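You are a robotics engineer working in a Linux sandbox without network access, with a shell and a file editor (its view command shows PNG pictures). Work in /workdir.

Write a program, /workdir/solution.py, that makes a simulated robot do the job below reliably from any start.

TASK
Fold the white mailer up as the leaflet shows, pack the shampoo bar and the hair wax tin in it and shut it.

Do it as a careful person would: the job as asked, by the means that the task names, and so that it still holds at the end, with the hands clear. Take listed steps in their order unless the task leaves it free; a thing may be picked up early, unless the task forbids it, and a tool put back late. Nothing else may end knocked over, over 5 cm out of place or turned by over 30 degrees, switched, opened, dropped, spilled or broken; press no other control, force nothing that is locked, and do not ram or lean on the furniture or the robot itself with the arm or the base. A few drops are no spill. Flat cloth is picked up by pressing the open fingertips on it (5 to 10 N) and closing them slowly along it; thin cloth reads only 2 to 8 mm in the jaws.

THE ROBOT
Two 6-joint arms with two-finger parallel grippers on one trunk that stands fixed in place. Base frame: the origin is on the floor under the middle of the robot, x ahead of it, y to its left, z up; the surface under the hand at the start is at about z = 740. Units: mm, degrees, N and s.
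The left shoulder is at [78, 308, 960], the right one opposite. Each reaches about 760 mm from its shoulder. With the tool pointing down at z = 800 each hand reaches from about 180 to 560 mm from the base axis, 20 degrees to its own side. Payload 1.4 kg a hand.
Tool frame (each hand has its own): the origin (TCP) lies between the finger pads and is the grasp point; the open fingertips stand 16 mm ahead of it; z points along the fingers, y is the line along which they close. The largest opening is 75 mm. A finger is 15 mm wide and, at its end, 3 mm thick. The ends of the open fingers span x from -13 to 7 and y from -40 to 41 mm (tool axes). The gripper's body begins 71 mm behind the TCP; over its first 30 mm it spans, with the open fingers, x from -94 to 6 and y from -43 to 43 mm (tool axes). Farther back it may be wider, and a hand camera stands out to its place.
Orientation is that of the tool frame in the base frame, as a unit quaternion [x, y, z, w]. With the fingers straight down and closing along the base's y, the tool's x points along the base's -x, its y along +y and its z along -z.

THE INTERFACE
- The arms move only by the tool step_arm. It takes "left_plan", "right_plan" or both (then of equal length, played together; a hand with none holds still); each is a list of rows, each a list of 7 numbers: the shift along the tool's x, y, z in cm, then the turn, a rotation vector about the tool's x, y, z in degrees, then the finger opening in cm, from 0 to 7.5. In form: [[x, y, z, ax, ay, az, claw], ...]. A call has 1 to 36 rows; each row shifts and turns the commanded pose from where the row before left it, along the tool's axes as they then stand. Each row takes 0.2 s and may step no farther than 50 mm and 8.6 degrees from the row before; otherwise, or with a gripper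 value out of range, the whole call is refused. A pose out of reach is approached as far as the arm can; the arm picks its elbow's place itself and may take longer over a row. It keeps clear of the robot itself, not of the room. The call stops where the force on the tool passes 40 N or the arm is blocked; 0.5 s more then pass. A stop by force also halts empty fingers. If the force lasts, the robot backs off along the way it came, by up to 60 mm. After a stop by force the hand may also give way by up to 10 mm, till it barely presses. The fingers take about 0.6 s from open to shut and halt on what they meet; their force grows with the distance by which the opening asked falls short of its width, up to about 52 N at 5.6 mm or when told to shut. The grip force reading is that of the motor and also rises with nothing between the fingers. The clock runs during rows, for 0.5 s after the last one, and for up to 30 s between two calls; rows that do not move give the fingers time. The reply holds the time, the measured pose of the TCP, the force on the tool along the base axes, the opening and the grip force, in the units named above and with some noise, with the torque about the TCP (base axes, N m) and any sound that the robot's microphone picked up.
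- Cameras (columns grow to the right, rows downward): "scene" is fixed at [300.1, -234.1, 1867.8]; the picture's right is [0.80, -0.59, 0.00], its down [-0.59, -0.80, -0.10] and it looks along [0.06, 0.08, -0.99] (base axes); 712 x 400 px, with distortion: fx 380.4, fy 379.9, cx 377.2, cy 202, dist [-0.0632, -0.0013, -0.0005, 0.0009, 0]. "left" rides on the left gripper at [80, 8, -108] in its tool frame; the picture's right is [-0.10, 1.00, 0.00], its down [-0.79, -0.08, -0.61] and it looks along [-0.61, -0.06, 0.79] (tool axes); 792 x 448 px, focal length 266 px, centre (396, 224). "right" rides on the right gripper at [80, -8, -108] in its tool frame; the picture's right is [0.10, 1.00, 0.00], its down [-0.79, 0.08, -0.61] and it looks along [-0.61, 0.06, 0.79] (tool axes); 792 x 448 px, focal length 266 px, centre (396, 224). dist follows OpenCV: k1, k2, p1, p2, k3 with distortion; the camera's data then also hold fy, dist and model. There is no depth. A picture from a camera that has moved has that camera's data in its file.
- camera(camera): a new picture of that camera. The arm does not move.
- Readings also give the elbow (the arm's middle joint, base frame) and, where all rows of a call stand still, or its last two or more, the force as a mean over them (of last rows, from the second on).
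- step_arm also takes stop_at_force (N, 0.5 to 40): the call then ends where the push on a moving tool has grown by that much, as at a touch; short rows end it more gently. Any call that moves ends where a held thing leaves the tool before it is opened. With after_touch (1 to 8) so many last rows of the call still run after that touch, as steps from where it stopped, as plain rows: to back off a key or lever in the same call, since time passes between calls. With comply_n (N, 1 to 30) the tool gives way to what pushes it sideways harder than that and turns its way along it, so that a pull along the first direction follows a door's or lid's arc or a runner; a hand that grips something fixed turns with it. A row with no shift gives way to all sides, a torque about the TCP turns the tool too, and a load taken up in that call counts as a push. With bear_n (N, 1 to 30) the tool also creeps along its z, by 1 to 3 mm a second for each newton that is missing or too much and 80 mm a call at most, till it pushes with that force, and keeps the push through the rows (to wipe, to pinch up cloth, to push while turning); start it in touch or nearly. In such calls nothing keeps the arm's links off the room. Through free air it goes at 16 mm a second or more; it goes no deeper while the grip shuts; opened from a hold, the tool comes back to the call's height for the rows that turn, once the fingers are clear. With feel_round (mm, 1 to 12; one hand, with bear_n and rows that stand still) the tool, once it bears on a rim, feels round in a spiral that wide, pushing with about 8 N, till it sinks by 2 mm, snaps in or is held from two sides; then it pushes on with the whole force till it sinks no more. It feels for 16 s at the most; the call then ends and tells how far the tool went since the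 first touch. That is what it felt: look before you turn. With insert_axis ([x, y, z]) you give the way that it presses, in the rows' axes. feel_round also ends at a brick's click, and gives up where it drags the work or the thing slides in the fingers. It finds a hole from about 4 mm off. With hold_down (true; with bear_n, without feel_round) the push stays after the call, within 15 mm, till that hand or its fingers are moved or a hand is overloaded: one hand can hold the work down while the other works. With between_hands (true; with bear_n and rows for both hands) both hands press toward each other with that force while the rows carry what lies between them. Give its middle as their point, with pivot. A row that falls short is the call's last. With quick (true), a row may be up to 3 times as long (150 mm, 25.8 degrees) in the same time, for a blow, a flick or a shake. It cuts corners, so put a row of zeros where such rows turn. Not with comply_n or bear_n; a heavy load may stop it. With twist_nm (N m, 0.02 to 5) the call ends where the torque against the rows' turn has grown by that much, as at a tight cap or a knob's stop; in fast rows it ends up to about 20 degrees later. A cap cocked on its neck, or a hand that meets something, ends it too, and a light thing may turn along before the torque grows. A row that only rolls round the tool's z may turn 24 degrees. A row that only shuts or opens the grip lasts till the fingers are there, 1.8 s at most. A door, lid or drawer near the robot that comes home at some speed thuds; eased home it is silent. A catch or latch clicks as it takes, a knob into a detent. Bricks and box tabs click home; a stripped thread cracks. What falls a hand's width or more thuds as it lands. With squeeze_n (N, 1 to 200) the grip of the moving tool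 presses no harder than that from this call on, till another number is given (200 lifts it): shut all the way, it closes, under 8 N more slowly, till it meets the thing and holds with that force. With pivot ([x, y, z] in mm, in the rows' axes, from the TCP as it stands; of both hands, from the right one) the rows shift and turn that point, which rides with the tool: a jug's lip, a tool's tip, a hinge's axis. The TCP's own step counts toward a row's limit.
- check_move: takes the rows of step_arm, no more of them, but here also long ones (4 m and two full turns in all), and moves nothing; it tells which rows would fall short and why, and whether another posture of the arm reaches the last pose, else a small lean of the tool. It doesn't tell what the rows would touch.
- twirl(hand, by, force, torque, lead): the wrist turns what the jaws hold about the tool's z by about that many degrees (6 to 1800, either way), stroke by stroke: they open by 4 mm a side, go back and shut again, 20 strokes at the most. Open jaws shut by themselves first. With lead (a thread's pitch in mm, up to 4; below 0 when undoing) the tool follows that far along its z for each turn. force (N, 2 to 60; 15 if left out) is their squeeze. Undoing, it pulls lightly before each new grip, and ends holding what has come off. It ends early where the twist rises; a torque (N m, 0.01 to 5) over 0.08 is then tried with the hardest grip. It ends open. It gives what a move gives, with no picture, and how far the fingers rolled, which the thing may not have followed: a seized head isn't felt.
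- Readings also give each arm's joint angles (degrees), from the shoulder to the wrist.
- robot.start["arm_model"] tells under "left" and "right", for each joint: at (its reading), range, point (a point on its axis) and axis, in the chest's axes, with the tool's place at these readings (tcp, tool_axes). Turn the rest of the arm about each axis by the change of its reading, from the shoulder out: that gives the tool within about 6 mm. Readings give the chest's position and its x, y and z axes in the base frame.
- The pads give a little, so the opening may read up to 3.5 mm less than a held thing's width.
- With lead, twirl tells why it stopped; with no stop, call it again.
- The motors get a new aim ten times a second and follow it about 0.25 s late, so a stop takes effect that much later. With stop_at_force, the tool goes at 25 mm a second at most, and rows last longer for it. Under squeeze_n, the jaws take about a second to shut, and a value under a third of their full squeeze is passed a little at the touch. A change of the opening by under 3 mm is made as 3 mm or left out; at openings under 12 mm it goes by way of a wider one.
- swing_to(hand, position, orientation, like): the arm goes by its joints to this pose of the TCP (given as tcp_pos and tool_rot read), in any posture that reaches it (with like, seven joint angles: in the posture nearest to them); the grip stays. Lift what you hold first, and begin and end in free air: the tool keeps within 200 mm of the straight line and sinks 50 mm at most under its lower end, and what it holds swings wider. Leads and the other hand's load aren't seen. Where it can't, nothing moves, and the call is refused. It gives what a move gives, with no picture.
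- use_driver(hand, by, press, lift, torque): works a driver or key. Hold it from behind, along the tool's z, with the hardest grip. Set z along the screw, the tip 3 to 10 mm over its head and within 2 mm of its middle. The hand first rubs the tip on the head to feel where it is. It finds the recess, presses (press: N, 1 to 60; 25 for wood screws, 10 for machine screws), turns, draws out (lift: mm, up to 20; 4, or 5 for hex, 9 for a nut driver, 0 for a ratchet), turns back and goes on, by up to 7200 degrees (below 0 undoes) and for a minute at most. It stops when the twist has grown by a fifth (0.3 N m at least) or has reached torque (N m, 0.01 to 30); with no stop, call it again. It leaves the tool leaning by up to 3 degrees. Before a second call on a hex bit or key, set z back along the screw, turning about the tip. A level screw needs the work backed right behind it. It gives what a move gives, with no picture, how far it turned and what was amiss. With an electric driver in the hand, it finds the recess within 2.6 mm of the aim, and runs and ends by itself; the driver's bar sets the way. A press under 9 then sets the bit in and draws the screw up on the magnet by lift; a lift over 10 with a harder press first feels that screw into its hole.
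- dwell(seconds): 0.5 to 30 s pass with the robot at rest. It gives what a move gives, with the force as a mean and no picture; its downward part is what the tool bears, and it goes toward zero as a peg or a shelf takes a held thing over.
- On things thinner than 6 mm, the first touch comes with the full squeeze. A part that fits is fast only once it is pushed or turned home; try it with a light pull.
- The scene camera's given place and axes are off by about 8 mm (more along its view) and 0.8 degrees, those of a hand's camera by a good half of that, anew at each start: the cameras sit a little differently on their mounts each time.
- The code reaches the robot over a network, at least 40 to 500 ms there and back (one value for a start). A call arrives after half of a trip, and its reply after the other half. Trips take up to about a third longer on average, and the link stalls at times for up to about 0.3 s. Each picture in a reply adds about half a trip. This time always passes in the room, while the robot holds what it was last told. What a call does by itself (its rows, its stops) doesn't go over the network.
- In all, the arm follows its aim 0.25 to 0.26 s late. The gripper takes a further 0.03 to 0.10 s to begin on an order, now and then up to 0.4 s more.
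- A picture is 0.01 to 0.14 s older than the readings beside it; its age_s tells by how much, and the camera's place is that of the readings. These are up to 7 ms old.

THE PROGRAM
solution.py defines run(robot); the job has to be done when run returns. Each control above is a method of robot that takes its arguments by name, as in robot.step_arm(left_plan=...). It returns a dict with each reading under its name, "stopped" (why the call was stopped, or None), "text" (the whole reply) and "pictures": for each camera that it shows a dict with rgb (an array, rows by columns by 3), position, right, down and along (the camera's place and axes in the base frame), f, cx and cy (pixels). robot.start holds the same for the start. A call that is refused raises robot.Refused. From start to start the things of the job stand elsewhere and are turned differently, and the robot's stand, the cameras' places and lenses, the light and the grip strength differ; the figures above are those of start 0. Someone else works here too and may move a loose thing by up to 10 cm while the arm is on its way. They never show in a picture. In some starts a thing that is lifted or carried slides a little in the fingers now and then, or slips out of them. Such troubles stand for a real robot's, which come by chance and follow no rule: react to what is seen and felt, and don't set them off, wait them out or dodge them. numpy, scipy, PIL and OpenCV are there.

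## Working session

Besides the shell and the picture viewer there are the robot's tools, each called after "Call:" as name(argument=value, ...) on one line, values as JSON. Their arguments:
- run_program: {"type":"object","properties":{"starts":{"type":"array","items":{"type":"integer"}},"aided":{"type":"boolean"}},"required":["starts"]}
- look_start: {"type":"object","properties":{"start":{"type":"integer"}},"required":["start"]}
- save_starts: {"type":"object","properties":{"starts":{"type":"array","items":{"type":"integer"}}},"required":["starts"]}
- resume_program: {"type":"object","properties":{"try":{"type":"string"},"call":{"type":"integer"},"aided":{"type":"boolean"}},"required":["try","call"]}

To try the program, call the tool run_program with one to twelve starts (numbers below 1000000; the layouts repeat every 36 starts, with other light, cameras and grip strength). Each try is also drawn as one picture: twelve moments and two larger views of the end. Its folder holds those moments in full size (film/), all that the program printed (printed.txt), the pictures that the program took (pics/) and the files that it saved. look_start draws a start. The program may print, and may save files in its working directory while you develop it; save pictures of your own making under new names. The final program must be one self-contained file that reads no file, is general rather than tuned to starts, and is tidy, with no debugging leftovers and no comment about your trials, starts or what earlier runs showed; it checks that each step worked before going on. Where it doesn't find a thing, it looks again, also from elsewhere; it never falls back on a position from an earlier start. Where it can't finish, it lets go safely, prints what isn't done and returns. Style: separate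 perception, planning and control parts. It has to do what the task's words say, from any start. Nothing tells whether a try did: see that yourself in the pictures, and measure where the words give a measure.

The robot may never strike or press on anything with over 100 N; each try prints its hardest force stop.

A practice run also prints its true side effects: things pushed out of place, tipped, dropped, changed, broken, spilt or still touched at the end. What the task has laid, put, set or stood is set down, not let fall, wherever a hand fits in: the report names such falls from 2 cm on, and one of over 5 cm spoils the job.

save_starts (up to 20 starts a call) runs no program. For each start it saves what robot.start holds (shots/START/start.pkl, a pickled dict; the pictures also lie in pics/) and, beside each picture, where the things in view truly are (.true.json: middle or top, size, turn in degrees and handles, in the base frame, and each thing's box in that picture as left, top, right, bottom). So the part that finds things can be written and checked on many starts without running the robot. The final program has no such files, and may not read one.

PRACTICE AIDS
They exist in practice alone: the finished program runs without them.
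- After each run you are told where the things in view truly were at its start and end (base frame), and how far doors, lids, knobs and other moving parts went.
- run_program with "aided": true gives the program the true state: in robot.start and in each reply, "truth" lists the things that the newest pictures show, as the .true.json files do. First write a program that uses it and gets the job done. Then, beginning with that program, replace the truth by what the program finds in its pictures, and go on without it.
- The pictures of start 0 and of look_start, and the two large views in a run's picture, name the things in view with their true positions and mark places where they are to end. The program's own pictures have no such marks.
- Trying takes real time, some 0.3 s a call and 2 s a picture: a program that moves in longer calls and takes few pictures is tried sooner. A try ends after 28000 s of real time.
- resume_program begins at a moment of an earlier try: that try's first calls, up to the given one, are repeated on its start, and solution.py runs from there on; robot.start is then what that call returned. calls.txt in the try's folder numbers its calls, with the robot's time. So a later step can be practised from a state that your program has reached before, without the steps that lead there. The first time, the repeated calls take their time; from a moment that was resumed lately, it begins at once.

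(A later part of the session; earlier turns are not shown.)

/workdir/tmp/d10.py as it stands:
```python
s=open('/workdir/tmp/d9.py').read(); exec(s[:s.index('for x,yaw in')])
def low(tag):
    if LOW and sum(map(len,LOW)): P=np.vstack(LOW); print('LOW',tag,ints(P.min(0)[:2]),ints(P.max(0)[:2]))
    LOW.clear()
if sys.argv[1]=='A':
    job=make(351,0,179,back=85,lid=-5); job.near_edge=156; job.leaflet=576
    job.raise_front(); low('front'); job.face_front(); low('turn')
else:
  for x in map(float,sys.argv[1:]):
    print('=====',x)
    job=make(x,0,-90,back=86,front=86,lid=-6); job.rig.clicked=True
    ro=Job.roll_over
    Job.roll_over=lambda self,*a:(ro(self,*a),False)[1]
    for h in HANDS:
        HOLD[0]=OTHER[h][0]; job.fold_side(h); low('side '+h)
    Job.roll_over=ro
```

```bash
cd /workdir && cat dev/e_job.py
```

```text
# ---------------------------------------------------------------- the job

class Job(Bench):
    """The steps of the job. Each goes by what is seen of the mailer, so it can be begun again."""
    LOOKOUTS = [(330, 340, 180), (380, 230, 260), (400, 470, 260)]

    def __init__(self, rig):
        super().__init__(rig)
        self.near_edge = self.leaflet = None
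        self.things = {}

    # ---- getting to know the table

    def look_out(self):
        """Takes both hands to one lookout after another."""
        for place in self.LOOKOUTS:
            self.park(*HANDS, at=place)
            yield

    def find_blank(self):
        for _ in self.look_out():
            views = [self.rig.look(camera) for camera in CAMERAS]
            for view in views[1:]:
                self.belief.see_fingertips(view)
            found = {view: TableMap(Sight(view, self.belief)).find_blank() for view in views}
            views.sort(key=found.get, reverse=True)
            guess = self.belief.copy().move_box(level_pose(*found[views[0]][1:]), 30, 5)
            if guess.see(views, 3).confirms(0.75):
                self.belief.x, self.belief.P = guess.x, guess.P
                return
        raise Trouble('the mailer was not found')

    def calibrate(self, *outlooks):
        """Learns the errors of each arm from pictures of the flat blank."""
        for hand in HANDS:
            for outlook in outlooks:
                middle = apply(self.frame(), BLANK_MIDDLE / 2)
                self.rig.travel(**{hand: [overlook(self.rig.chains[hand], hand, middle, *outlook)]})
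                self.glance(hand, slid=0, fingertips=True)
            self.park(hand)

    def survey(self):
        self.find_blank()
        self.calibrate((60, 150, 0, 0, -35), (30, 100, 15, 0, 35))
        self.near_edge, self.leaflet = free_table(TableMap(Sight(self.rig.look('scene'), self.belief)), self.frame())
        self.things = dict(zip(HANDS, sorted((BAR, TIN), key=lambda thing: -self.locate(thing)[1])))

    # ---- handling the things

    def sight(self, thing, *cameras, ground=TABLE):
        """x, y and yaw of a thing, or None. The cameras look in turn till one has a good view of it."""
        score, place = 0.45, None
        for camera in cameras:
            fit, where = thing.find(Sight(self.rig.look(camera), self.belief), ground)
            if fit > score:
                score, place = fit, np.array(where)
            if score > 0.66:
                break
        return place

    def locate(self, thing):
        hand = next((h for h in HANDS if self.things.get(h) is thing), 'left')
        for _ in self.look_out():
            if (place := self.sight(thing, hand, 'scene', OTHER[hand])) is not None:
                return place
        raise Trouble(f'the {thing.name} was not found')

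    def is_holding(self, hand):
        return self.rig.aim(hand).opening == 0 and abs(self.rig.readings[hand].opening - Thing.WIDTH + 1.5) < 4.5

    def carry(self, hand, *aims, **options):
        self.rig.move(hand, *[aim.opened(0) for aim in aims], carrying=True, **options)
        if not self.is_holding(hand):
            raise Trouble('the thing is not between the fingers')

    def pick(self, hand, place, leans):
        """Takes up the hand's thing; returns the grip's lean and tilt, or None where the arm can't do it so."""
        rig, thing = self.rig, self.things[hand]
        rig.travel(**{hand: [overlook(rig.chains[hand], hand, place, 50, 120)]})
        if (seen := self.sight(thing, hand, 'scene')) is not None:
            place = seen
        for _ in range(4):
            if not (plan := plan_grip(rig.chains[hand], hand, thing, place, leans)):
                return None
            rig.travel(**{hand: [grip_at(place, *plan).backed(55)]})
            before, place = place, self.sight(thing, hand)
            if place is None:
                raise Trouble(f'the {thing.name} is no longer where it was')
            turned = (place[2] - before[2] + 90) % 180 - 90
            if np.linalg.norm((place - before)[:2]) < 15 and abs(turned) < 12:
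                break
        else:
            raise Trouble(f'the {thing.name} keeps moving')
        grip = grip_at(place, plan[0] + turned, *plan[1:])
        rig.place(hand, grip.backed(30), within=2)
        rig.move(hand, grip, step=10, free=True)
        rig.move(hand, grip.opened(0), squeeze_n=12, rest=6)
        self.carry(hand, grip, rest=3)
        self.carry(hand, grip.shifted(18 * UP).pushing(UP), step=8)
        return plan[1:]

    def set_aside(self, hand, lean, tilt=0.0):
        """Sets down what the hand holds, out of the way and where it is easy to take up again."""
        down = aside(hand, lean, tilt)
        self.carry(hand, down.shifted(18 * UP).pushing(UP), step=15)
        self.carry(hand, down, step=5)
        self.rig.move(hand, down, rest=3)
        self.rig.move(hand, down.backed(60), free=True)
        self.park(hand)

    def slide(self, hand, force=6.0):
        """Tows the hand's thing under the shut fingers, from where they can't grip it toward where they can."""
        rig, thing = self.rig, self.things[hand]
        touch, way = plan_tow(rig.chains[hand], hand, thing, self.locate(thing))
        rig.travel(**{hand: [touch.shifted(70 * UP)]})
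        rig.place(hand, touch.shifted(12 * UP), within=2)
        towing = touch.pushing(force * (0.4 * unit(way) - UP))
        rig.move(hand, touch.pushing(-force * UP), towing, towing.shifted(way), step=6, rest=1)
        rig.move(hand, touch.shifted(way + 3 * UP), touch.shifted(way + 70 * UP), free=True)
        self.park(hand)

    def shift(self, hand, place):
        """Brings the hand's thing to its spot at the side, or at least nearer to it."""
        if held := self.pick(hand, place, (-25, -12, 0, 12, 24, 35, 42)):
            self.set_aside(hand, *held)
        else:
            self.slide(hand)

    def make_room(self, hand):
        for _ in range(4):
            place = self.locate(self.things[hand])
            if SIDE[hand] * place[1] > 435:
                return
            self.shift(hand, place)
        raise Trouble(f'the {self.things[hand].name} is still in the way')

    def holds(self, place):
        return (np.abs(apply(inv(self.frame()), [*place[:2], TABLE])[:2]) < [95, 65]).all()

    def fetch(self, hand, beside):
        """Brings the hand's thing next to the mailer; tells whether it is there and sits well in the fingers."""
        thing = self.things[hand]
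        if not self.pick(hand, self.locate(thing), [35]):
            self.shift(hand, self.locate(thing))
            return False
        self.carry(hand, beside.within(self.frame()), step=15)
        self.glance('scene', OTHER[hand], slid=0.5)
        place = self.sight(thing, hand, ground=TABLE + 21)
        slack = min((96 - thing.length) / 2, 15)
        if place is not None and abs((apply(inv(self.frame()), [*place[:2], TABLE]) - self.tip(hand))[1]) > slack:
            self.set_aside(hand, 35)
            return False
        return True

    def pack(self, hand):
        thing, s = self.things[hand], SIDE[hand]
        if self.holds(self.locate(thing)):
            return
        level = grip_at((s * 33, 1), 90, 35, ground=CARD).pushing(UP)
        down = level.within(about(Y, -s * 14, np.array([s * 7, 0, CARD])))
        beside, over = level.shifted([-s * 215, -15, 18]), down.shifted([s * 2, -6, 72])
        if not any(self.fetch(hand, beside) for _ in range(4)):
            raise Trouble(f'the {thing.name} could not be gripped well')
        path = [beside.shifted(35 * UP), over.shifted([-s * 130, -12, 0]), over.shifted(-12 * Y), over]
        self.carry(hand, *[aim.within(self.frame()) for aim in path], step=15)
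        self.carry(hand, *[aim.within(self.frame()) for aim in (down.shifted([s * 2, -4, 40]), down.backed(0))], step=6)
        opened = down.backed(0).opened(61)
        self.move(hand, opened, rest=3)
        way_out = [opened.shifted([s * 2, -12, 30]), *[aim.backed(0).opened(61) for aim in path[2:0:-1]]]
        self.move(hand, *way_out, step=10, free=True)
        self.park(hand)
        self.glance(*CAMERAS)
        place = self.sight(thing, *CAMERAS, ground=TABLE + CARD)
        if place is not None and not self.holds(place):
            raise Trouble(f'the {thing.name} did not stay in the mailer')

    # ---- front and back walls, with the lid to one side of the robot

    def centre_blank(self):
        x = min(max(405, self.near_edge + 95), self.leaflet - 225)
        goal = level_pose(x, 0, 179 if abs(yaw_of(self.frame())) > 90 else 1)
        for _ in range(7):
            far, turned = apart(self.frame(), goal)
            if far < 15 and turned < 4.5:
                self.park(*HANDS)
                return self.calibrate((90, 55, 25, 20, 45), (70, 55, 25, -20, -45), (50, 60, 0, 0, 0))
            self.drag(goal, self.near_edge)
        raise Trouble('the blank would not slide into place')

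    def prise(self, hand, R, push):
        """Lifts the tuck's edge by friction against one finger, so far that the lid keeps a little of the bend."""
        edge = np.array([0, 265.7, -CARD / 2])
        tip = finger_tip(R, 70, Y)
        at = tip_at(R, on_panel('tuck', edge, {}), 70, tip)
        self.approach(hand, at.shifted(14 * Y + 50 * UP), at.shifted(8 * Y + 12 * UP))
        self.move(hand, at.shifted(6 * Y + UP), at.shifted(6 * Y).pushing(-3 * UP, tip),
                  at.pushing(-2 * Y - 3 * UP, tip), at.pushing(-push * Y - 2 * UP, tip), step=3)
        path = []
        for angle in np.linspace(0, 25, 8)[1:]:
            strain = min(angle / 18, 1)
            state = {'back': angle, 'lid': 12 * strain, 'tuck': 4 * strain}
            place = on_panel('tuck', edge, state)
            chord = unit(place - 51.5 * Y)
            aim = tip_at(rotv(0.7 * logr(panel_poses(state)['tuck'][:3, :3])) @ R, place, 70, tip)
            path.append(aim.pushing(-push * chord + 2.0 * strain * unit(UP - chord * chord[2]), tip))
        self.move(hand, *path, step=6)
        self.move(hand, *path[-2::-1], at.shifted(4 * UP), at.shifted(20 * Y + 20 * UP), step=10)
        self.glance(hand, lid=5)

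    def get_under(self, hand, stroke, edge, look=True):
        """Slides the shut fingers under a raised edge."""
        out = np.array([*PANELS[stroke.panel][2], 0.0])
        under = tip_at(stroke.axes(0), [*stroke.point[:2], 1.5])
        before = under.shifted((edge - stroke.point @ out) * out)
        self.move(hand, before.shifted(30 * out + 32 * UP), step=30, rest=2 * look, free=True)
        (self.approach if look else self.place)(hand, before.shifted(14 * out + 6 * UP))
        self.move(hand, before.shifted(8 * out), under, step=4)

    def set_upright(self, hand, stroke, angle, moment):
        """Holds a wall far past upright till it only springs back to upright."""
        for seconds in (7, 12, 20):
            _, moment = self.bend(hand, stroke, angle, 151, moment)
            self.rig.wait(seconds)
            self.move(hand, *stroke.aims(151, 62, moment, 0), step=10)
            self.glance(hand, 'scene', **{stroke.panel: 84})
            angle, moment = 62, min(moment, 300)
            if not 55 < self.angle(stroke.panel) < 81:
                break
        if self.angle(stroke.panel) < 76:
            raise Trouble(f'the {stroke.panel} wall does not stand')

    def sides(self):
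        """The hand on the lid's side, the other hand, and the mailer's axis that points to the robot."""
        hand = 'right' if self.axis(-Y) @ Y > 0 else 'left'
        return hand, OTHER[hand], self.axis(-X)

    def inside_axes(self, near):
        """Tool axes for a hand between the front and back walls; near the robot it has less room to lean."""
        return hand_axes(-near, np.interp(self.frame()[0, 3], [350, 390], [12, 25]), near)

    def raise_back(self):
        pusher, holder, near = self.sides()
        R = hand_axes(Y, 52, near)
        self.hold(holder, R, (0, -25), tip_at(R, [0, -70, 70]), force=22)

        def axes(angle):
            return hand_axes(-Y, np.interp(angle, [30, 75, 110], [46, 55, 48]), near)

        def far(angle):
            """The finger bears on the tuck, and moves in on it as the lid bends."""
            return Stroke('back', 196 - 14 * ramp(angle, 5, 38), 0, axes, {})

        stroke = Stroke('back', 50, 0, axes, {})
        if self.angle('back') < 40:
            for push in (4.5, 5.5, 6.5):
                if on_panel('tuck', 265 * Y, self.belief.angles())[2] < 9:
                    self.prise(pusher, hand_axes(-Y, 7, near), push)
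            self.get_under(pusher, far(0), 265.7)
            self.move(pusher, *[far(angle).aim(angle, 300 * ramp(angle, 2, 20)) for angle in range(6, 109, 6)], step=12)
            self.move(pusher, *far(108).aims(108, 74, 300, 0), step=15)
            self.move(pusher, stroke.aim(74), step=12)
            self.belief.expect(6, lid=8).expect(5, backearL=-5, backearR=-5)
            self.set_upright(pusher, stroke, 74, 130)
        else:
            first = self.angle('back') - 20
            self.approach(pusher, stroke.aim(first).shifted(120 * Y), stroke.aim(first))
            self.set_upright(pusher, stroke, first, 130)
        self.move(pusher, self.aim(pusher).shifted(60 * Y), free=True)
        self.let_go(holder, tip_at(R, [0, -70, 70]))
        self.glance(*CAMERAS)

    def raise_front(self):
        holder, pusher, near = self.sides()
        x = 20 * near[0]
        stroke = Stroke('front', 39, x, lambda angle: hand_axes(Y, np.interp(angle, [90, 130], [48, 57]), near), {})
        way, first = over_lid(near), self.angle('front') - 15
        if first < 15:
            angles = self.belief.angles()
            R = frame(-panel_axes('tuck', angles)[0] * np.cos(0.4) - near * np.sin(0.4), near)
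            grip = tip_at(R, on_panel('tuck', [0, 243, 0], angles), 30)
            self.place(holder, grip.backed(60).shifted(60 * Y), grip.backed(45), grip, within=2)
            self.move(holder, grip.opened(0), squeeze_n=15, rest=4)
            self.approach(pusher, tip_at(stroke.axes(0), [x, -140, 25]), within=3)
            tipped = [grip.opened(0).within(about(-X, a, np.array([0, 53, 0]))) for a in (10, 20, 30)]
            self.move(holder, *tipped, step=10)
            self.belief.move_box(self.frame() @ hom(t=5 * Y), 0, 0)
            self.get_under(pusher, stroke, 112, look=False)
            self.move(holder, *tipped[1::-1], grip.opened(0), step=10)
            self.move(holder, grip, rest=2)
            self.belief.expect(3, back=angles['back'] - 2)
            way[0], first = grip.backed(35), 20
        else:
            self.approach(pusher, stroke.aim(first).shifted(-50 * Y + 30 * UP), stroke.aim(first))
        self.glance(pusher, 'scene', slid=5, front=max(first - 14, self.angle('front')))
        R = turn(X, 5) @ self.inside_axes(near)
        self.hold(holder, R, (x, 23), *way, tip_at(R, [x, 8, 70]), force=24)
        self.glance(pusher)
        self.move(pusher, *stroke.aims(min(first, 60), 70, 280, 250), step=8)
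< truncated lines 301-342 >
        self.move(hand, upright.opened(0), upright.opened(0).pushing(-22 * UP))
        self.belief.loosen(2.5, 1.2).expect(1.5, front=90)

    def fold_ear(self, hand, ear, out, peak):
        angles = self.belief.angles()
        end = np.sign(PANELS[ear][3][0][1])
        first, last = np.array([(53, -8, 90), (58, -45, 82)] if end > 0 else [(45, -5, 20), (45, 20, 20)])
        stroke = Stroke(ear, 28, end * (51.5 + (9 if end > 0 else 16)),
                        lambda angle: from_side(out, *(first + (last - first) * ramp(angle, 20, 140))), angles)
        begin = min(angles[ear], 50)
        ready = stroke.aim(begin).shifted(-12 * panel_axes(ear, {**angles, ear: begin})[1])
        self.approach(hand, ready.shifted(40 * out + 75 * UP), ready.shifted(20 * out + 5 * UP), within=4)
        self.place(hand, ready, within=2)
        self.move(hand, *stroke.aims(begin, max(begin, 20), 0, 35), *stroke.aims(max(begin, 20), 70, 35, 45), step=8)
        _, moment = self.bend(hand, stroke, 70, peak, 45, 45)
        self.rig.wait(7)
        self.move(hand, *stroke.aims(peak, 100, moment, 0), step=10)
        away = self.aim(hand).backed(0)
        self.move(hand, away.shifted(25 * out), away.shifted(60 * out + 10 * UP), free=True)
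        self.glance(hand, 'scene', **({'back': angles['back'] - 5} if end > 0 else {}), **{ear: 92})

    def nudge_back(self, hand, tag, out):
        """Pushes the back wall upright by the lid's wing."""
        angles = self.belief.angles()

        def at(back):
            point = on_panel('wing' + tag, 100 * out + 148 * Y - 5 * UP, {**angles, 'back': back})
            return tip_at(from_side(out, 53, 0, 90), point)

        first = at(angles['back'] - 8)
        self.move(hand, first.shifted(45 * out), first, at(94), at(80), step=10)
        self.move(hand, at(76), at(76).shifted(60 * out), at(95).shifted(70 * out), free=True)
        self.glance(hand, 'scene', back=84)

    def line_up_ears(self, hand, tag, out):
        """Nearly closes the fingers on both ears of a side, which sets them in line."""
        grip = tip_at(hand_axes(Y, 38, -Y), 80 * out + 12 * Y + 13 * UP)
        wide = grip.shifted(-8 * out).opened(50)
        self.place(hand, wide.backed(45).shifted(60 * UP), wide.backed(45).shifted(15 * UP), wide, step=30, within=2)
        self.move(hand, grip.opened(20), grip.opened(4), rest=2)
        self.release(hand)
        self.belief.expect(3, **{'backear' + tag: 91, 'frontear' + tag: 91})
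        self.glance(hand, 'scene')

    def raise_side(self, hand, tag, out):
        def axes(angle):
            u = ramp(angle, 20, 90)
            return turn(Y, out[0] * (55 - 15 * u)) @ hand_axes(Y, 34 * u, -Y)

        holder, far = OTHER[hand], Stroke('outer' + tag, 110, -15, axes, {})
        pressed = self.aim(holder)
        eased = pressed.backed(0).pushing(-2 * UP)
        self.approach(hand, tip_at(axes(0), 238 * out - 15 * Y + 28 * UP), within=3)
        self.move(holder, eased, eased.within(about(-out[0] * Y, 8, -83 * out)), step=8)
        self.get_under(hand, far, 209.8, look=False)
        self.move(holder, eased, pressed, step=8)
        self.belief.expect(2, **{'outer' + tag: 5, 'inner' + tag: 3})
        self.glance(hand, slid=2.5)
        self.move(hand, *far.aims(5, 20, 0, 150), *far.aims(20, 93, 150, 130), step=12)

    def roll_over(self, hand, tag, out):
        """One finger bears the outer wall while the other rolls the inner wall over."""
        outer, top, inner = (name + tag for name in ('outer', 'top', 'inner'))

        def axes(lean):
            return turn(Y, out[0] * lean) @ hand_axes(Y, 34, -Y)

        def rolled(angle, anchored=1.0, radius=32, moment=130):
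            bent = min(angle - 8, 92)
            state = {outer: 90, top: bent, inner: angle - bent}
            point = on_panel(inner, out * (151.1 + radius) - CARD / 2 * UP, state)
            lean = min(0.47 * (180 - angle), 57)
            opening = (84.7 - point @ out) / np.cos(np.radians(lean)) if angle > 60 else 62
            aim = tip_at(axes(lean), point, opening, finger_tip(axes(lean), opening, -out))
            force = panel_axes(inner, state)[1] * moment / np.interp(angle, [90, 100], [radius + 7, radius])
            lacking = 190 - np.cross(point - 83.2 * out, force) @ np.cross(out, UP)
            return aim.pushing(force - anchored * out * max(lacking / 30, 4))

        def pinching(lean):
            tip = finger_tip(axes(lean), min(self.rig.readings[hand].opening, 22), out)
            return tip_at(axes(lean), 84.7 * out + 32 * UP, 0, tip).pushing(-3 * out)

        self.move(hand, rolled(16, 0, 36, 60), rolled(30, 0), rolled(45, 0), rolled(60, 0), rolled(60), step=8)
        self.move(hand, *[rolled(angle) for angle in range(65, 161, 5)], step=6)
        self.rig.clicked = False
        for _ in range(6):
            self.move(hand, pinching(-3), pinching(7), squeeze_n=18, swing=2, rest=1)
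            if self.rig.readings[hand].opening < 11.5:
                break
        self.draw_down(hand, out, tip_at(axes(0), 80 * out + 32 * UP))
        self.release(hand, 65)
        self.belief.expect(1.5, back=90, **{outer: 90, top: 81, inner: 98, 'backear' + tag: 90, 'frontear' + tag: 90})

    def draw_down(self, hand, out, pinch):
        """Draws the inner wall down into its slots under fingers that slide on it; their squeeze sets how hard.
        Set askew, the fingers stand wider and keep better to a light squeeze."""
        askew = pinch.within(about(UP, -13 * out[0], pinch.pose[:3, 3]))
        for grip, squeeze, push in ((pinch, 7, 13), (pinch, 13, 24), (askew, 10, 26), (askew, 8, 26), (askew, 16, 31)):
            if grip is askew:
                self.move(hand, self.aim(hand).backed(0), askew.opened(19), rest=2)
            self.move(hand, grip, squeeze_n=squeeze, rest=4 if grip is askew else 2)
            self.move(hand, grip.pushing(-push * UP), rest=1)
            if self.rig.clicked:
                return

    def press_wall(self, hand, out, force=22):
        """Presses a fingertip on top of a finished side wall."""
        touch = tip_at(turn(Y, out[0] * 30) @ hand_axes(Y, 30, -Y), 79.5 * out + 8 * Y + 64 * UP)
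        self.approach(hand, touch.backed(30), touch.shifted(8 * UP), within=1.5)
        self.move(hand, touch.pushing(-3 * UP), touch.pushing(-force * UP), step=4)
        return touch

    def fold_side(self, hand):
        tag, out = hand[0].upper(), -SIDE[hand] * X
        self.take_front(OTHER[hand])
        self.glance(hand, 'scene')
        for ear in ('backear' + tag, 'frontear' + tag):
            for peak in (156, 163):
                if self.angle(ear) < 76:
                    self.fold_ear(hand, ear, out, peak)
            if self.angle(ear) < 70:
                raise Trouble('an ear is not folded in')
        self.line_up_ears(hand, tag, out)
        for _ in range(2):
            if self.angle('back') < 82:
                self.nudge_back(hand, tag, out)
        self.raise_side(hand, tag, out)
        self.roll_over(hand, tag, out)
        self.let_go(hand, self.press_wall(hand, out).backed(70))
        self.release(OTHER[hand])
        self.park(*HANDS)
        self.glance(*CAMERAS, **({} if self.rig.clicked else {'outer' + tag: 90}))
        if not self.rig.clicked and self.angle('outer' + tag) < 84:
            raise Trouble(f'the {hand} wall is not locked')

    # ---- the lid

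    def crease(self, hand, out, panel, point, lid, peak, seconds):
        """Takes a flap of the lid between the fingers and turns it to a peak, and the lid to an angle."""
        angles = self.belief.angles()

        def state(u):
            return {'lid': angles['lid'] + (lid - angles['lid']) * u ** 1.5, panel: angles[panel] + u * (peak - angles[panel])}

        def pinch(u):
            bent = {**angles, **state(u)}
            R = panel_poses(bent)[panel][:3, :3] @ frame(-0.84 * out - 0.54 * Y, out)
            return tip_at(R, on_panel(panel, point, bent))

        self.approach(hand, pinch(0).opened(30).backed(60), within=4)
        angles = self.belief.angles()
        self.place(hand, pinch(0).opened(30), within=2)
        self.move(hand, pinch(0), squeeze_n=30, rest=4)
        self.move(hand, *[pinch(u) for u in np.linspace(0, 1, 10)[1:]])
        self.rig.wait(seconds)
        self.move(hand, pinch(0.78), pinch(0.55))
        self.release(hand, 50, 0)
        self.glance(hand, 'scene', **state(0.55))

    def fold_wing(self, hand, wing, out, peak):
        if self.angle(wing) < 20:
            self.crease(hand, out, wing, 94 * out + 165 * Y, self.angle('lid'), 55, 0.5)
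        angles = self.belief.angles()

        def axes(angle):
            return from_side(out, *[np.interp(angle, [20, 90, 160], v) for v in ([62, 68, 75], [-5, -20, -36], [90, 85, 85])])

        def yielding(angle):
            return {'lid': angles['lid'] + np.interp(angle, [25, 55, 90, 160], [0, 6, 2, -5])}

        stroke, begin = Stroke(wing, 40, 158, axes, angles, yielding), max(angles[wing], 55)
        ready = stroke.aim(angles[wing] - 16)
        self.place(hand, ready.shifted(50 * out + 10 * UP), ready, step=30, within=2)
        self.move(hand, *stroke.aims(angles[wing], begin, 0, 100), step=8)
        _, moment = self.bend(hand, stroke, begin, peak, 100, 100)
        self.rig.wait(7)
        self.move(hand, *stroke.aims(peak, 92, moment, 0), step=10)
        away = self.aim(hand).backed(0)
        self.move(hand, away.shifted(25 * out), away.shifted(70 * out + 10 * UP), free=True)
        self.glance(hand, 'scene', lid=angles['lid'], **{wing: 90})

    def fold_flaps(self, hand):
        """Folds in the wing on the hand's side, and before it the tuck if that is still to do."""
        wing, out = 'wing' + hand[0].upper(), -SIDE[hand] * X
        self.take_front(OTHER[hand], 38)
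        self.glance(hand, 'scene')
        if self.angle('tuck') < 45:
            self.crease(hand, out, 'tuck', 36 * out + 226 * Y, -32, 108, 7)
        for peak in (149, 158, 165):
            if self.angle(wing) < 84:
                self.fold_wing(hand, wing, out, peak)
        self.release(OTHER[hand])
        self.park(*HANDS)
        self.glance(*CAMERAS)
        if self.angle('tuck') < 45 or self.angle(wing) < 80:
            raise Trouble('a flap of the lid is not folded in')

    def shut_lid(self, hand):
        """The rear fingertip drives the lid; as it slides toward the hinge, the front one wedges the tuck in."""
        out = -SIDE[hand] * X
        touch = self.press_wall(OTHER[hand], -out)
        self.glance(hand, 'scene')
        angles = self.belief.angles()

        def fork(lid, lean, radius, moment=200, opening=50):
            R = turn(X, lean) @ hand_axes(-out, 52, out)
            state = {**angles, 'back': 91, 'lid': lid}
            along, normal = panel_axes('lid', state)
            hinge = on_panel('lid', -28 * out + 112.5 * Y - CARD / 2 * UP, state)
            tip = finger_tip(R, opening, Y) + 3 * X
            aim = tip_at(R, hinge + radius * along, opening, tip)
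            front = apply(aim.pose, tip * [1, -1, 1]) - hinge
            if opening < 70 and lid < 66:
                wedged = np.degrees(np.arctan2(front @ normal - CARD / 2, front @ along - 99.5)) - 2
                state['tuck'] = max(wedged, angles['tuck'])
            push = panel_axes('tuck', state)[1] * min(3 * (state['tuck'] - angles['tuck']), 130) / 38
            return aim.pushing(push + normal * (moment - np.cross(front, push)[0]) / radius)

        first, over = fork(angles['lid'] - 7, -8, 89, 0, 75), fork(30, -31, 88)
        self.place(hand, first.shifted(5 * UP + 140 * out), first, step=30, within=2)
        self.follow(hand, fork(5, -13, 89, 90, 75), over.opened(75), over, fork(32, -11, 86), fork(36, -6, 75),
                    fork(41, -1, 65), fork(46, 4, 55), fork(50, 8, 47), fork(57, 15, 47), fork(64, 22, 47))
        self.follow(hand, fork(67, 22, 64), fork(73, 22, 77), fork(82, 22, 79))
        self.move(hand, fork(90, 22, 79, 250), step=6)
        self.move(hand, fork(90, 22, 79, 650), step=6)
        self.rig.wait(8)
        self.let_go(hand, self.aim(hand).backed(70))
        self.let_go(OTHER[hand], touch.backed(70))
        self.park(*HANDS)
        self.belief.expect(2, tuck=88, wingL=90, wingR=90)
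        self.glance(*CAMERAS, lid=90)
        if self.angle('lid') < 84:
            raise Trouble('the lid is not shut')

    # ---- the whole

    def steps(self):
        """What each step does, the step, and the creases to look at again if it goes wrong."""
        side = {hand: [name + hand[0].upper() for name in ('outer', 'top', 'inner', 'backear', 'frontear')] for hand in HANDS}
        return [
            ('survey the table', self.survey, []),
            *[(f'make room on the {hand}', partial(self.make_room, hand), []) for hand in HANDS],
            ('slide the blank into place', self.centre_blank, []),
            ('raise the back wall', self.raise_back, ['back', 'lid']),
            ('raise the front wall', self.raise_front, ['back', 'front']),
            ('turn the mailer', self.face_front, []),
            *[(f'fold the {hand} wall', partial(self.fold_side, hand), ['back', *side[hand]]) for hand in HANDS],
            *[(f'pack the thing on the {hand}', partial(self.pack, hand), []) for hand in HANDS],
            ('fold the tuck and the right wing', partial(self.fold_flaps, 'right'), ['lid', 'tuck', 'wingR']),
            ('fold the left wing', partial(self.fold_flaps, 'left'), ['lid', 'wingL']),
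            ('shut the lid', partial(self.shut_lid, 'left'), ['lid', 'tuck', 'wingL', 'wingR']),
        ]

    def break_off(self):
        """Sets down what is being carried and takes the hands away."""
        for hand in filter(self.is_holding, HANDS):
            with contextlib.suppress(Trouble):
                if np.abs(self.tip(hand)[:2]).max() < 150:
                    high = self.aim(hand).shifted((95 - self.tip(hand)[2]) * UP)
                    self.move(hand, high, high.shifted(-SIDE[hand] * 200 * X), step=15)
                self.set_aside(hand, 35)
        self.withdraw()

    def attempt(self, what, step, creases):
        """Tries a step up to five times; tells whether it is done."""
        for tries in range(5):
            try:
                if tries and self.things:
                    self.glance(*CAMERAS, slid=4, **{name: self.angle(name) for name in creases})
                step()
                return True
            except Trouble as trouble:
                print(f'Trouble when trying to {what}: {trouble}.')
                self.break_off()
        return False


def run(robot):
    job = Job(Rig(robot))
    steps = job.steps()
    for i, step in enumerate(steps):
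        if not job.attempt(*step):
            print('Not done: ' + '; '.join(what for what, *_ in steps[i:]) + '.')
            return
    print('The mailer is folded, packed and shut.')
```

```bash
cd /workdir && sed -n 298,346p dev/e_job.py; cat dry.sh; cat tmp/d9.py | head -40
```

```text
        self.hold(holder, R, (x, 23), *way, tip_at(R, [x, 8, 70]), force=24)
        self.glance(pusher)
        self.move(pusher, *stroke.aims(min(first, 60), 70, 280, 250), step=8)
        self.belief.expect(5, frontearL=-5, frontearR=-5)
        self.set_upright(pusher, stroke, 70, 150)
        self.move(pusher, self.aim(pusher).shifted(-50 * Y + 30 * UP), free=True)
        self.let_go(holder, tip_at(R, [x, 8, 70]), *over_lid(near)[::-1])
        self.park(*HANDS)
        self.glance(*CAMERAS)

    def face_front(self):
        """Takes the front wall between the fingers and slides the mailer round till its front faces the robot."""
        goal = level_pose(min(max(415, self.near_edge + 80), self.leaflet - 185), 0, -90)
        for _ in range(4):
            far, turned = apart(self.frame(), goal)
            if far < 12 and turned < 4:
                return
            hand, angles = 'right' if wrap(yaw_of(self.frame()) + 90) < 0 else 'left', self.belief.angles()
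            s = -SIDE[hand]
            R = turn(X, 90 - angles['front']) @ self.inside_axes(s * X)
            grip = tip_at(R, on_panel('front', [s * 20, -90, 0], angles), 30)
            way = over_lid(s * X) if turned > 40 else []
            self.approach(hand, *way, grip.backed(45).shifted(40 * UP), grip.backed(45), within=3)
            self.place(hand, grip, within=2)
            self.move(hand, grip.opened(0), squeeze_n=25, rest=4)
            now = self.frame()
            held = inv(self.rig.tool(hand)) @ now
            self.rig.move(hand, *[grip.opened(0).within(blend(now, goal, u)) for u in np.linspace(0, 1, 9)[1:]],
                          step=12, swing=5)
            self.belief.move_box(self.rig.tool(hand) @ held, 4, 3)
            self.release(hand, 60, 10)
            self.park(hand)
            self.glance(*CAMERAS, front=angles['front'])
        raise Trouble('the mailer would not turn')

    # ---- side walls, with the front to the robot

    def take_front(self, hand, lean=28):
        """Takes the front wall between the fingers, near the hand's own end of it, and presses it down upright."""
        s = -SIDE[hand]
        upright = tip_at(hand_axes(-s * X, lean, s * X), [s * (65 - 0.75 * lean), -51.5, 33], 30)
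        grip = upright.within(about(X, 90 - self.angle('front'), np.array([0, -51.5, CARD / 2])))
        self.approach(hand, grip.backed(40).shifted(30 * UP), grip.backed(40), within=3)
        self.place(hand, grip, within=2)
        self.move(hand, grip.opened(0), squeeze_n=30, rest=4)
        self.move(hand, upright.opened(0), upright.opened(0).pushing(-22 * UP))
        self.belief.loosen(2.5, 1.2).expect(1.5, front=90)

    def fold_ear(self, hand, ear, out, peak):
#!/bin/sh
# builds an empty program under another name for dry runs, leaves solution.py alone
cd /workdir; mkdir -p tmp/dry; cat dev/head.py dev/a_geom.py dev/b_percept.py dev/b_survey.py dev/c_plan.py dev/d_control.py dev/e_job.py dev/dbg.py dev/y_dev.py dev/z_dev.py dev/e0.py dev/tail.py > tmp/dry/solution.py; python3 "$@"
exec(open('/workdir/dev/dry.py').read())
import sys
LOW=[]
_ag=all_gaps
def all_gaps(rig,T,q,w,M,angles,hands):
    for h in hands:
        P=apply(T[h],hand_model(h,w[h])[0][::20]); 
        P=np.vstack([P]+[p-r*UP for p,r in rod_points(rig.chains[h].rods(q[h]))])
        LOW.append(P[P[:,2]<TABLE+32])
    return _ag(rig,T,q,w,M,angles,hands)
def low(tag):
    P=np.vstack(LOW); print('LOW',tag,ints(P.min(0)[:2]),ints(P.max(0)[:2])); LOW.clear()
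def glance(self,*cams,slid=0,fingertips=False,**bent):
    self.belief.expect(1,**bent)
    if 'lid' in bent and bent['lid']==5: self.belief.expect(1,lid=6)
Job.glance=glance
for x,yaw in ((351,179),(393,179),(425,1)):
    print('=====',x,yaw)
    job=make(x,0,yaw); job.near_edge=x-150; job.leaflet=x+225
    job.raise_back(); low('back'); job.raise_front(); low('front'); job.face_front(); low('turn')
```

```bash
cd /workdir && cat dev/d_control.py
```

```text
# ---------------------------------------------------------------- control

class Arm:
    """One arm's command, and what has been learnt about how its soft, sticky joints follow it."""
    STIFFNESS = 1000 * np.array([80, 80, 80, 11, 11.5, 10])
    CENTRE = np.array([350.0, 0.0, 800.0])
    FRICTION, SAG = slice(6, 12), slice(12, 18)
    SAG_SIGMA = np.radians(0.15)

    def __init__(self, chain):
        self.chain = chain
        self.x = np.r_[np.zeros(6), np.radians([0.25] * 6), np.zeros(6)]
        self.P = np.diag(np.r_[np.zeros(6), np.radians([0.07] * 6), [self.SAG_SIGMA] * 6] ** 2)
        self.command = self.q = self.way = self.aim = None

    def start_over(self, reading, aim):
        """Takes the place where the hand stands as its command, which is then known only roughly."""
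        self.command, self.q, self.way, self.aim = reading.pose, reading.q, np.zeros(6), aim
        self.doubt(reading)

    def doubt(self, reading, shift=0.0):
        """Allows for the command being off by a little of each joint's angle, and by a shift (mm)."""
        spread = np.linalg.inv(self.lever(reading.pose)) @ self.chain.jacobian(reading.q) * np.radians(0.45)
        self.P[:6, :6] += spread @ spread.T + np.diag([shift] * 3 + [shift / 400] * 3) ** 2

    def lever(self, pose):
        """How a small shift and turn about CENTRE moves a pose."""
        A = np.eye(6)
        A[:3, 3:] = np.cross(np.eye(3), pose[:3, 3] - self.CENTRE).T
        return A

    def command_for(self, pose, q, way, load):
        """What to ask of the joints so that they come to a pose, moving the given way and under a load."""
        lead = way * self.x[self.FRICTION] - self.x[self.SAG] + self.chain.jacobian(q).T @ load / self.STIFFNESS
        return self.chain.forward(q + lead) @ inv(self.chain.forward(q)) @ pose

    def advance(self, aim, command, q, way):
        keep = np.exp(-np.degrees(np.abs(q - self.q).max()) / 40)
        self.x[self.SAG] *= keep
        self.P[self.SAG] *= keep
        self.P[:, self.SAG] *= keep
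        self.P[self.SAG, self.SAG] += (1 - keep ** 2) * self.SAG_SIGMA ** 2 * np.eye(6)
        self.aim, self.command, self.q, self.way = aim, command, q, way

    def learn(self, reading, in_the_open=False):
        """Learns from where the free hand has come to rest. Near the work, a large error means that it touches."""
        J = self.chain.jacobian(reading.q)
        H = np.hstack([self.lever(reading.pose), -J * self.way, J])
        off = np.r_[reading.pose[:3, 3] - self.command[:3, 3], logr(reading.pose[:3, :3] @ self.command[:3, :3].T)]
        residual = off - H @ self.x
        noise = np.radians(0.08 + 0.15 * (1 - np.abs(self.way)))
        S = H @ self.P @ H.T + (J * noise ** 2) @ J.T + np.diag([0.02] * 3 + [1e-6] * 3)
        if residual @ np.linalg.solve(S, residual) > 60:
            if in_the_open:
                self.doubt(reading, np.linalg.norm(residual[:3]) + 400 * np.linalg.norm(residual[3:]))
                self.learn(reading)
            return
        gain = self.P @ H.T @ np.linalg.inv(S)
        self.x += gain @ residual
        self.P -= gain @ H @ self.P
        R = rotv(self.x[3:6])
        self.command = hom(R, self.x[:3] + self.CENTRE - R @ self.CENTRE) @ self.command
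        self.x[:6] = 0


class Rig:
    """The arms and cameras, moved and read in true poses."""

    def __init__(self, robot):
        self.robot = robot
        self.chains = {h: Chain(robot.start, h) for h in HANDS}
        self.belief = Belief(self.chains)
        self.arms = {h: Arm(self.chains[h]) for h in HANDS}
        self.clicked, self.tints = False, {}
        self.take(robot.start)
        for hand in HANDS:
            self.arms[hand].start_over(self.readings[hand], Aim(self.tool(hand), self.readings[hand].opening))

    def take(self, reply):
        self.readings = {h: Reading(reply, h) for h in HANDS}
        self.clicked |= 'heard: click' in reply.get('text', '')

    def tool(self, hand):
        """Where the hand is."""
        return self.belief.tool(hand, self.readings[hand].pose, self.readings[hand].q)

    def aim(self, hand):
        return self.arms[hand].aim

    def look(self, camera):
        view = View(camera, self.robot.camera(camera=camera)['pictures'][camera], self.readings)
        if camera not in self.tints:
            self.tints[camera] = view.wood_tint()
        view.balance(self.tints[camera])
        if camera in HANDS:
            self.belief.wander(camera)
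        return view

    def wait(self, seconds):
        self.take(self.robot.dwell(seconds=seconds))

    def next_row(self, hand, last, aim):
        """The row that leads on to an aim, and the state after it: aim, command, joint angles, their way."""
        _, command, q, way = last
        pose, q_new, _ = self.belief.reading_for(hand, aim.pose, q)
        way = np.clip(way + np.degrees(q_new - q) / 0.1, -1, 1)
        D = inv(command) @ self.arms[hand].command_for(pose, q_new, way, aim.load)
        spin = logr(D[:3, :3])
        spin *= min(1, np.radians(8.5) / (np.linalg.norm(spin) + 1e-12))
        shift = D[:3, 3] * min(1, 49 / (np.linalg.norm(D[:3, 3]) + 1e-12))
        row = [float(v) for v in (*shift / 10, *np.degrees(spin), np.clip(aim.opening, 0, 75) / 10)]
        return row, (aim, command @ hom(rotv(spin), shift), q_new, way)

    def rows(self, paths, step, swing):
        """Cuts paths of equal length into short steps: for each hand a list of rows with the states after them."""
        rows = {h: [(None, (a.aim, a.command, a.q, a.way))] for h, a in self.arms.items() if h in paths}
        for goals in zip(*paths.values()):
            legs = {h: (rows[h][-1][1][0], goal) for h, goal in zip(paths, goals)}
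            n = 1
            for begin, goal in legs.values():
                far, turned = apart(begin.pose, goal.pose)
                n = max(n, far / step, turned / swing, np.abs(goal.load - begin.load)[:3].max() / 1.5)
            n = int(np.ceil(n))
            for h, (begin, goal) in legs.items():
                for i in range(n):
                    rows[h].append(self.next_row(h, rows[h][-1][1], begin.toward(goal, (i + 1) / n)))
        return {h: r[1:] for h, r in rows.items()}

    def send(self, rows, options):
        """One call to the arms; returns the number of rows that ran, why it was stopped, and how far it fell short."""
        try:
            reply = self.robot.step_arm(**{h + '_plan': [row for row, _ in r] for h, r in rows.items()}, **options)
        except self.robot.Refused as refusal:
            raise Trouble(f'a move was refused: {refusal}') from refusal
        self.take(reply)
        stopped = reply['stopped']
        shortfalls = re.findall(r'(left|right) hand out of reach.*?row (\d+).*?short by ([\d.]+) mm', reply['text'])
        ends = [row for _, row, _ in shortfalls] + re.findall(r'row (\d+)', stopped or '')
        done = min(len(next(iter(rows.values()))), *map(int, ends), 36)
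        short = {h: float(mm) for h, _, mm in shortfalls}
        for hand, r in rows.items():
            arm, (aim, command, q, way) = self.arms[hand], r[done - 1][1]
            if hand in short:
                before = r[done - 2][1][1] if done > 1 else arm.command
                command = blend(command, before, min(1, short[hand] / (apart(command, before)[0] + 1e-6)))
                arm.doubt(self.readings[hand], short[hand] / 2)
            arm.advance(aim, command, q, way)
        if stopped:
            for hand, arm in self.arms.items():
                arm.start_over(self.readings[hand], Aim(self.tool(hand), arm.aim.opening))
        return done, stopped, max(short.values(), default=0)

    def play(self, paths, step=20.0, swing=6.0, rest=0, free=False, carrying=False, **options):
        """Takes the hands through lists of aims of equal length. Free hands learn from where they come to rest."""
        rows = self.rows(paths, step, swing)
        if free:
            options['squeeze_n'] = 30
        for r in rows.values():
            r += [([0.0] * 6 + r[-1][0][6:], r[-1][1])] * (rest + free)
        resting = {h: arm.aim for h, arm in self.arms.items() if h not in paths}
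        while len(next(iter(rows.values()))):
            done, stopped, short = self.send({h: r[:36] for h, r in rows.items()}, options)
            if short > 12:
                raise Trouble('a pose was out of reach')
            if stopped and (carrying or 'held thing left' not in stopped):
                raise Trouble(stopped)
            if stopped:
                for hand, aim in resting.items():
                    self.move(hand, aim)
            rows = {h: r[done - bool(stopped):] for h, r in rows.items()}
            if stopped or short:
                rows = self.rows({h: [state[0] for _, state in r] for h, r in rows.items()}, step, swing)
        if free:
            for hand in paths:
                self.arms[hand].learn(self.readings[hand], apply(self.tool(hand), TIP)[2] > TABLE + 170)

    def move(self, hand, *aims, **options):
        self.play({hand: aims}, **options)

    def travel(self, **paths):
        """Moves free hands at a good pace."""
        self.play(paths, step=40, swing=8, free=True)

    def place(self, hand, *aims, within=1.0, **options):
        """Moves a free hand, and corrects it till its fingertips are that near (mm) to the last aim."""
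        self.move(hand, *aims, free=True, **options)
        for _ in range(3):
            if np.linalg.norm(apply(self.tool(hand), TIP) - apply(aims[-1].pose, TIP)) < within:
                break
            self.arms[hand].q = self.readings[hand].q
            self.move(hand, aims[-1], free=True)

    def compliance(self, hand):
        """How far (mm) the fingertips give for each newton, as a matrix."""
        J = self.chains[hand].jacobian(self.arms[hand].q)
        J = J[:3] + np.cross(J[3:].T, self.aim(hand).pose[:3, :3] @ TIP).T
        return (J / Arm.STIFFNESS) @ J.T


class Bench:
    """Handling of the mailer, in its own frame."""

    def __init__(self, rig):
        self.rig, self.belief = rig, rig.belief

    def frame(self):
        return self.belief.frame()

    def angle(self, panel):
        return self.belief.angles()[panel]

    def axis(self, direction):
        """The level axis of the mailer that is nearest to a direction of the base frame."""
        local = self.frame()[:3, :3].T @ direction
        return max((X, -X, Y, -Y), key=lambda a: a @ local)

    def aim(self, hand):
        return self.rig.aim(hand).within(inv(self.frame()))

    def tip(self, hand, tip=TIP):
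        return apply(inv(self.frame()) @ self.rig.tool(hand), tip)

    def move(self, hand, *aims, **options):
        self.rig.move(hand, *[a.within(self.frame()) for a in aims], **options)

    def place(self, hand, *aims, **options):
        self.rig.place(hand, *[a.within(self.frame()) for a in aims], **options)

    def park(self, *hands, at=(330, 340, 180)):
        """Takes open hands to their own sides, where their cameras overlook the table."""
        points = {h: np.array(at) * [1, SIDE[h], 1] + TABLE * UP for h in hands}
        self.rig.travel(**{h: [from_above(self.rig.chains[h], points[h], 75, 10, 0, SIDE[h] * 20)] for h in hands})

    def withdraw(self):
        """Takes the load off both hands, opens them a little and brings them away from the work."""
        for hand in HANDS:
            here = Aim(self.rig.tool(hand), self.rig.readings[hand].opening)
            opened = here.opened(min(here.opening + 16, 75))
            away = opened.backed(60)
            high = from_above(self.rig.chains[hand], [*away.pose[:2, 3], TABLE + 245], opened.opening, 12)
            near_work = np.linalg.norm(self.tip(hand)[:2]) < 280
            way_out = [away, away.toward(high, 0.3).shifted(40 * UP), high] if near_work else [opened.shifted(30 * UP)]
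            for aim in (here, opened, *way_out):
                with contextlib.suppress(Trouble):
                    self.rig.move(hand, aim, rest=1)
            for height in (255, 180)[not near_work:]:
                with contextlib.suppress(Trouble):
                    self.park(hand, at=(330, 340, height))

    def glance(self, *cameras, slid=1.5, fingertips=False, **bent):
        """Updates the mailer's pose and creases from new pictures; 'bent' gives the likely angles of fresh folds."""
        views = [self.rig.look(camera) for camera in cameras]
        if fingertips:
            self.belief.see_fingertips(views[0])
        prior = self.belief.loosen(slid, slid / 2, slid / 1.5).expect(6, **bent).copy()
        fit = self.belief.see(views)
        for panel in bent:
            if fit.of(panel).denies(0.55):
                fit = self.belief.take_best(views, prior.otherwise_bent(panel))
                prior.expect(4, **{panel: self.angle(panel)})
        if fit.denies(0.55):
            views = views if 'scene' in cameras else [self.rig.look('scene'), *views]
            fit = self.belief.take_best(views, prior.elsewhere(), 0.8)
            if not fit.confirms(0.65):
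                self.belief.x, self.belief.P = prior.x, prior.P
                raise Trouble('the mailer does not look as it should')
        return fit

    def approach(self, hand, *aims, within=1.0, **options):
        """Brings a hand to where it is to begin, looks from there and sets it right."""
        self.move(hand, *aims, step=30, free=True, **options)
        for _ in range(3):
            before = self.frame() @ aims[-1].pose
            self.glance(hand)
            if apart(before, self.frame() @ aims[-1].pose)[0] < 12:
                return self.place(hand, aims[-1], within=within)
            self.move(hand, self.aim(hand).backed(40), aims[-1].backed(40), aims[-1], free=True)
        raise Trouble('the mailer keeps moving')

    def hold(self, hand, R, point, *via, force=20.0):
        """Presses the shut fingers on the floor panel."""
        touch = tip_at(R, [*point, CARD])
        self.approach(hand, *via, touch.shifted(12 * UP), within=1.5)
        self.move(hand, touch.pushing(-3 * UP), touch.pushing(-force * UP), step=4)

    def let_go(self, hand, *via):
        eased = self.aim(hand).backed(0)
        self.move(hand, eased, eased.shifted(12 * UP), step=6)
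        self.move(hand, *via, free=True)

    def release(self, hand, back=45, up=40):
        """Lets go of a panel that is between the fingers."""
        eased = self.aim(hand).backed(0)
        self.move(hand, eased, eased.opened(30), rest=2)
        self.move(hand, eased.opened(30).backed(back), eased.opened(30).backed(back).shifted(up * UP), free=True)

    def bend(self, hand, stroke, first, peak, moment, first_moment=0.0):
        """Pushes a panel round till the fingertip tells that it is at the peak; returns that angle and the moment."""
        self.move(hand, *stroke.aims(first, peak, first_moment, moment), step=8)
        for _ in range(6):
            angle = stroke.angle_at(self.tip(hand), peak)
            if angle > peak - 1.5 or moment > 15 * stroke.radius:
                break
            push = self.frame()[:3, :3] @ panel_axes(stroke.panel, stroke.state(peak))[1]
            force = 0.8 * np.radians(peak - angle) * stroke.radius / (push @ self.rig.compliance(hand) @ push)
            moment += np.clip(force, 0.5, 2.5) * stroke.radius
            self.move(hand, stroke.aim(peak, moment))
        return stroke.angle_at(self.tip(hand), peak), moment

    def follow(self, hand, *aims, most=4.0):
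        """Goes from aim to aim against something that yields, adding the force that it takes to keep up."""
        R, extra = self.frame()[:3, :3], np.zeros(3)
        for aim in aims:
            for _ in range(3):
                self.move(hand, Aim(aim.pose, aim.opening, aim.load + aim.pushing(extra).load), step=6, rest=1)
                behind = apply(aim.pose, TIP) - self.tip(hand)
                extra = extra + 0.7 * R.T @ np.linalg.solve(self.rig.compliance(hand) + 0.5 * np.eye(3), R @ behind)
                extra *= min(1, most / (np.linalg.norm(extra) + 1e-9))
                if np.linalg.norm(behind[1:]) < 3.5:
                    break

    def drag(self, goal, near_edge, force=6.0):
        """Slides the flat blank some way toward a goal under one fingertip of each hand."""
        rig = self.rig
        frames, tracks = plan_drag(rig.chains, self.frame(), goal, near_edge)
        aims = {h: [from_above(rig.chains[h], point) for point in tracks[h]] for h in HANDS}
        rig.travel(**{h: [aims[h][0].shifted(70 * UP)] for h in HANDS})
        self.glance(*HANDS, slid=0.3)
        if apart(frames[0], self.frame())[0] > 10:
            return
        rig.play({h: [aims[h][0].shifted(10 * UP)] for h in HANDS}, free=True)
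        rig.play({h: [aims[h][0].pushing(-2 * UP), aims[h][0].pushing(-force * UP)] for h in HANDS}, step=4)
        held = [apply(inv(self.frame()) @ rig.tool(h), TIP) for h in HANDS]
        ways = {h: [unit(way) for way in np.gradient(tracks[h], axis=0)] for h in HANDS}
        rig.play({h: [aim.pushing(force * (0.6 * way - UP)) for aim, way in zip(aims[h], ways[h])] for h in HANDS},
                 step=10, swing=4, rest=1)
        tips = [apply(rig.tool(h), TIP) for h in HANDS]
        pose, local = (hom(frame(UP, a - b), (a + b) / 2) for a, b in (tips, held))
        self.belief.move_box(pose @ inv(local), 8, 4)
        here = {h: Aim(rig.tool(h), 0) for h in HANDS}
        rig.play({h: [here[h].shifted(3 * UP), here[h].shifted(20 * UP), here[h].shifted(80 * UP)] for h in HANDS}, free=True)
        self.glance(*CAMERAS)
```

```bash
cd /workdir && (timeout 250 ./dry.sh tmp/d9.py 2>&1 | tail -40); (timeout 250 ./dry.sh tmp/d10.py 415 2>&1 | tail -30)
```

```text
===== 351 179
<module>/raise_back:1680 margin 33 r j5@11 | r:f1-tuck -3@1
set_upright/bend:1376  margin 37 r j5@0 | l:wrist-tuck -25@9 l:f4-lid -18@9 l:body-tuck -15@8 l:f4-wingL -13@8 l:body-wingL -10@9 l:rod-tuck 3@8 l:body-lid 5@7
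raise_back/set_upright:1645 margin 36 r j5@9 | l:f4-lid -16@0 l:f4-tuck -15@0 l:f4-wingL -13@0 l:rod-tuck 3@0 l:body-tuck 3@1 l:body-lid 4@1 l:body-wingL 4@1 r:body-wingL 5@11
LOW back [341 -368] [450 130]
raise_front/hold:1360  margin 25 r j4@0 | r:body-lid -1@4
raise_front/hold:1360  margin 52 r j4@0 | r:body-lid -1@0
raise_front/hold:1361  margin 54 r j4@0 | r:body-lid -0@0
<module>/raise_front:1719 margin 36 l j5@0 | l:f0-front -4@0 r:body-lid -0@0
set_upright/bend:1376  margin 37 l j5@7 | r:body-lid -0@0
raise_front/set_upright:1645 margin 37 l j5@2 | r:body-lid -0@0
raise_front/let_go:1365 margin 52 r j4@1 | r:body-lid -1@1
LOW front [322 -31] [432 212]
<module>/face_front:1744 margin 39 r j4@0 | r:stalk-tuck -8@6 r:stalk-lid -8@5 r:stalk-wingR -7@4 r:cam-wingR -6@3 r:f0-front -4@0
Traceback (most recent call last):
  File "/workdir/tmp/d9.py", line 20, in <module>
    job.raise_back(); low('back'); job.raise_front(); low('front'); job.face_front(); low('turn')
                                                                                      ~~~^^^^^^^^
  File "/workdir/tmp/d9.py", line 12, in low
    P=np.vstack(LOW); print('LOW',tag,ints(P.min(0)[:2]),ints(P.max(0)[:2])); LOW.clear()
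                                           ~~~~~^^^
ValueError: zero-size array to reduction operation minimum which has no identity
fold_side/line_up_ears:1801 margin 54 l j3@0 | l:f1-frontearL -1@1
line_up_ears/release:1371 margin 54 l j3@0 | l:f1-frontearL -1@0
fold_side/nudge_back:1792 margin 31 l j4@0 | l:f1-wingL -5@2
fold_side/nudge_back:1793 margin 29 l j4@1 | l:f1-wingL -0@0
<lambda>/roll_over:1848 margin 53 l j3@1 | l:f0-frontearL -4@1 l:f1-frontearL -2@0
<lambda>/roll_over:1848 margin 53 l j3@1 | l:f0-frontearL -4@1 l:f1-frontearL -2@0
<lambda>/roll_over:1848 margin 53 l j3@1 | l:f0-frontearL -4@1 l:f1-frontearL -2@0
<lambda>/roll_over:1848 margin 53 l j3@1 | l:f0-frontearL -4@1 l:f1-frontearL -2@0
<lambda>/roll_over:1848 margin 53 l j3@1 | l:f0-frontearL -4@1 l:f1-frontearL -2@0
<lambda>/roll_over:1848 margin 53 l j3@1 | l:f0-frontearL -4@1 l:f1-frontearL -2@0
roll_over/draw_down:1861 margin 57 l j3@0 | l:f1-frontearL 5@1
roll_over/draw_down:1861 margin 61 l j3@0 | l:f1-frontearL 5@1
roll_over/draw_down:1861 margin 61 l j3@0 | l:f1-frontearL 5@1
LOW side left [315 42] [566 334]
fold_side/fold_ear:1774 margin 43 r j3@0 | r:f1-frontearR -1@0
fold_side/fold_ear:1775 margin 43 r j5@9 | r:f1-frontearR -5@1 r:f0-frontearR -4@3
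fold_side/line_up_ears:1801 margin 54 r j3@0 | r:f1-frontearR -1@1
line_up_ears/release:1371 margin 54 r j3@0 | r:f1-frontearR -1@0
fold_side/raise_side:1815 margin 56 l j3@1 | l:f1-topL 2@1 l:f1-innerL 2@1
<lambda>/roll_over:1848 margin 53 r j3@1 | r:f0-frontearR -4@1 r:f1-frontearR -2@0
<lambda>/roll_over:1848 margin 53 r j3@1 | r:f0-frontearR -4@1 r:f1-frontearR -2@0
<lambda>/roll_over:1848 margin 53 r j3@1 | r:f0-frontearR -4@1 r:f1-frontearR -2@0
<lambda>/roll_over:1848 margin 53 r j3@1 | r:f0-frontearR -4@1 r:f1-frontearR -2@0
<lambda>/roll_over:1848 margin 53 r j3@1 | r:f0-frontearR -4@1 r:f1-frontearR -2@0
<lambda>/roll_over:1848 margin 53 r j3@1 | r:f0-frontearR -4@1 r:f1-frontearR -2@0
roll_over/draw_down:1861 margin 56 r j3@0 | r:f1-frontearR 5@1
roll_over/draw_down:1861 margin 61 r j3@0 | r:f1-frontearR 5@1
roll_over/draw_down:1861 margin 61 r j3@0 | r:f1-frontearR 5@1
roll_over/release:1372 margin 56 r j4@1 | HANDS body-body 6@0
LOW side right [308 -333] [566 -41]
```

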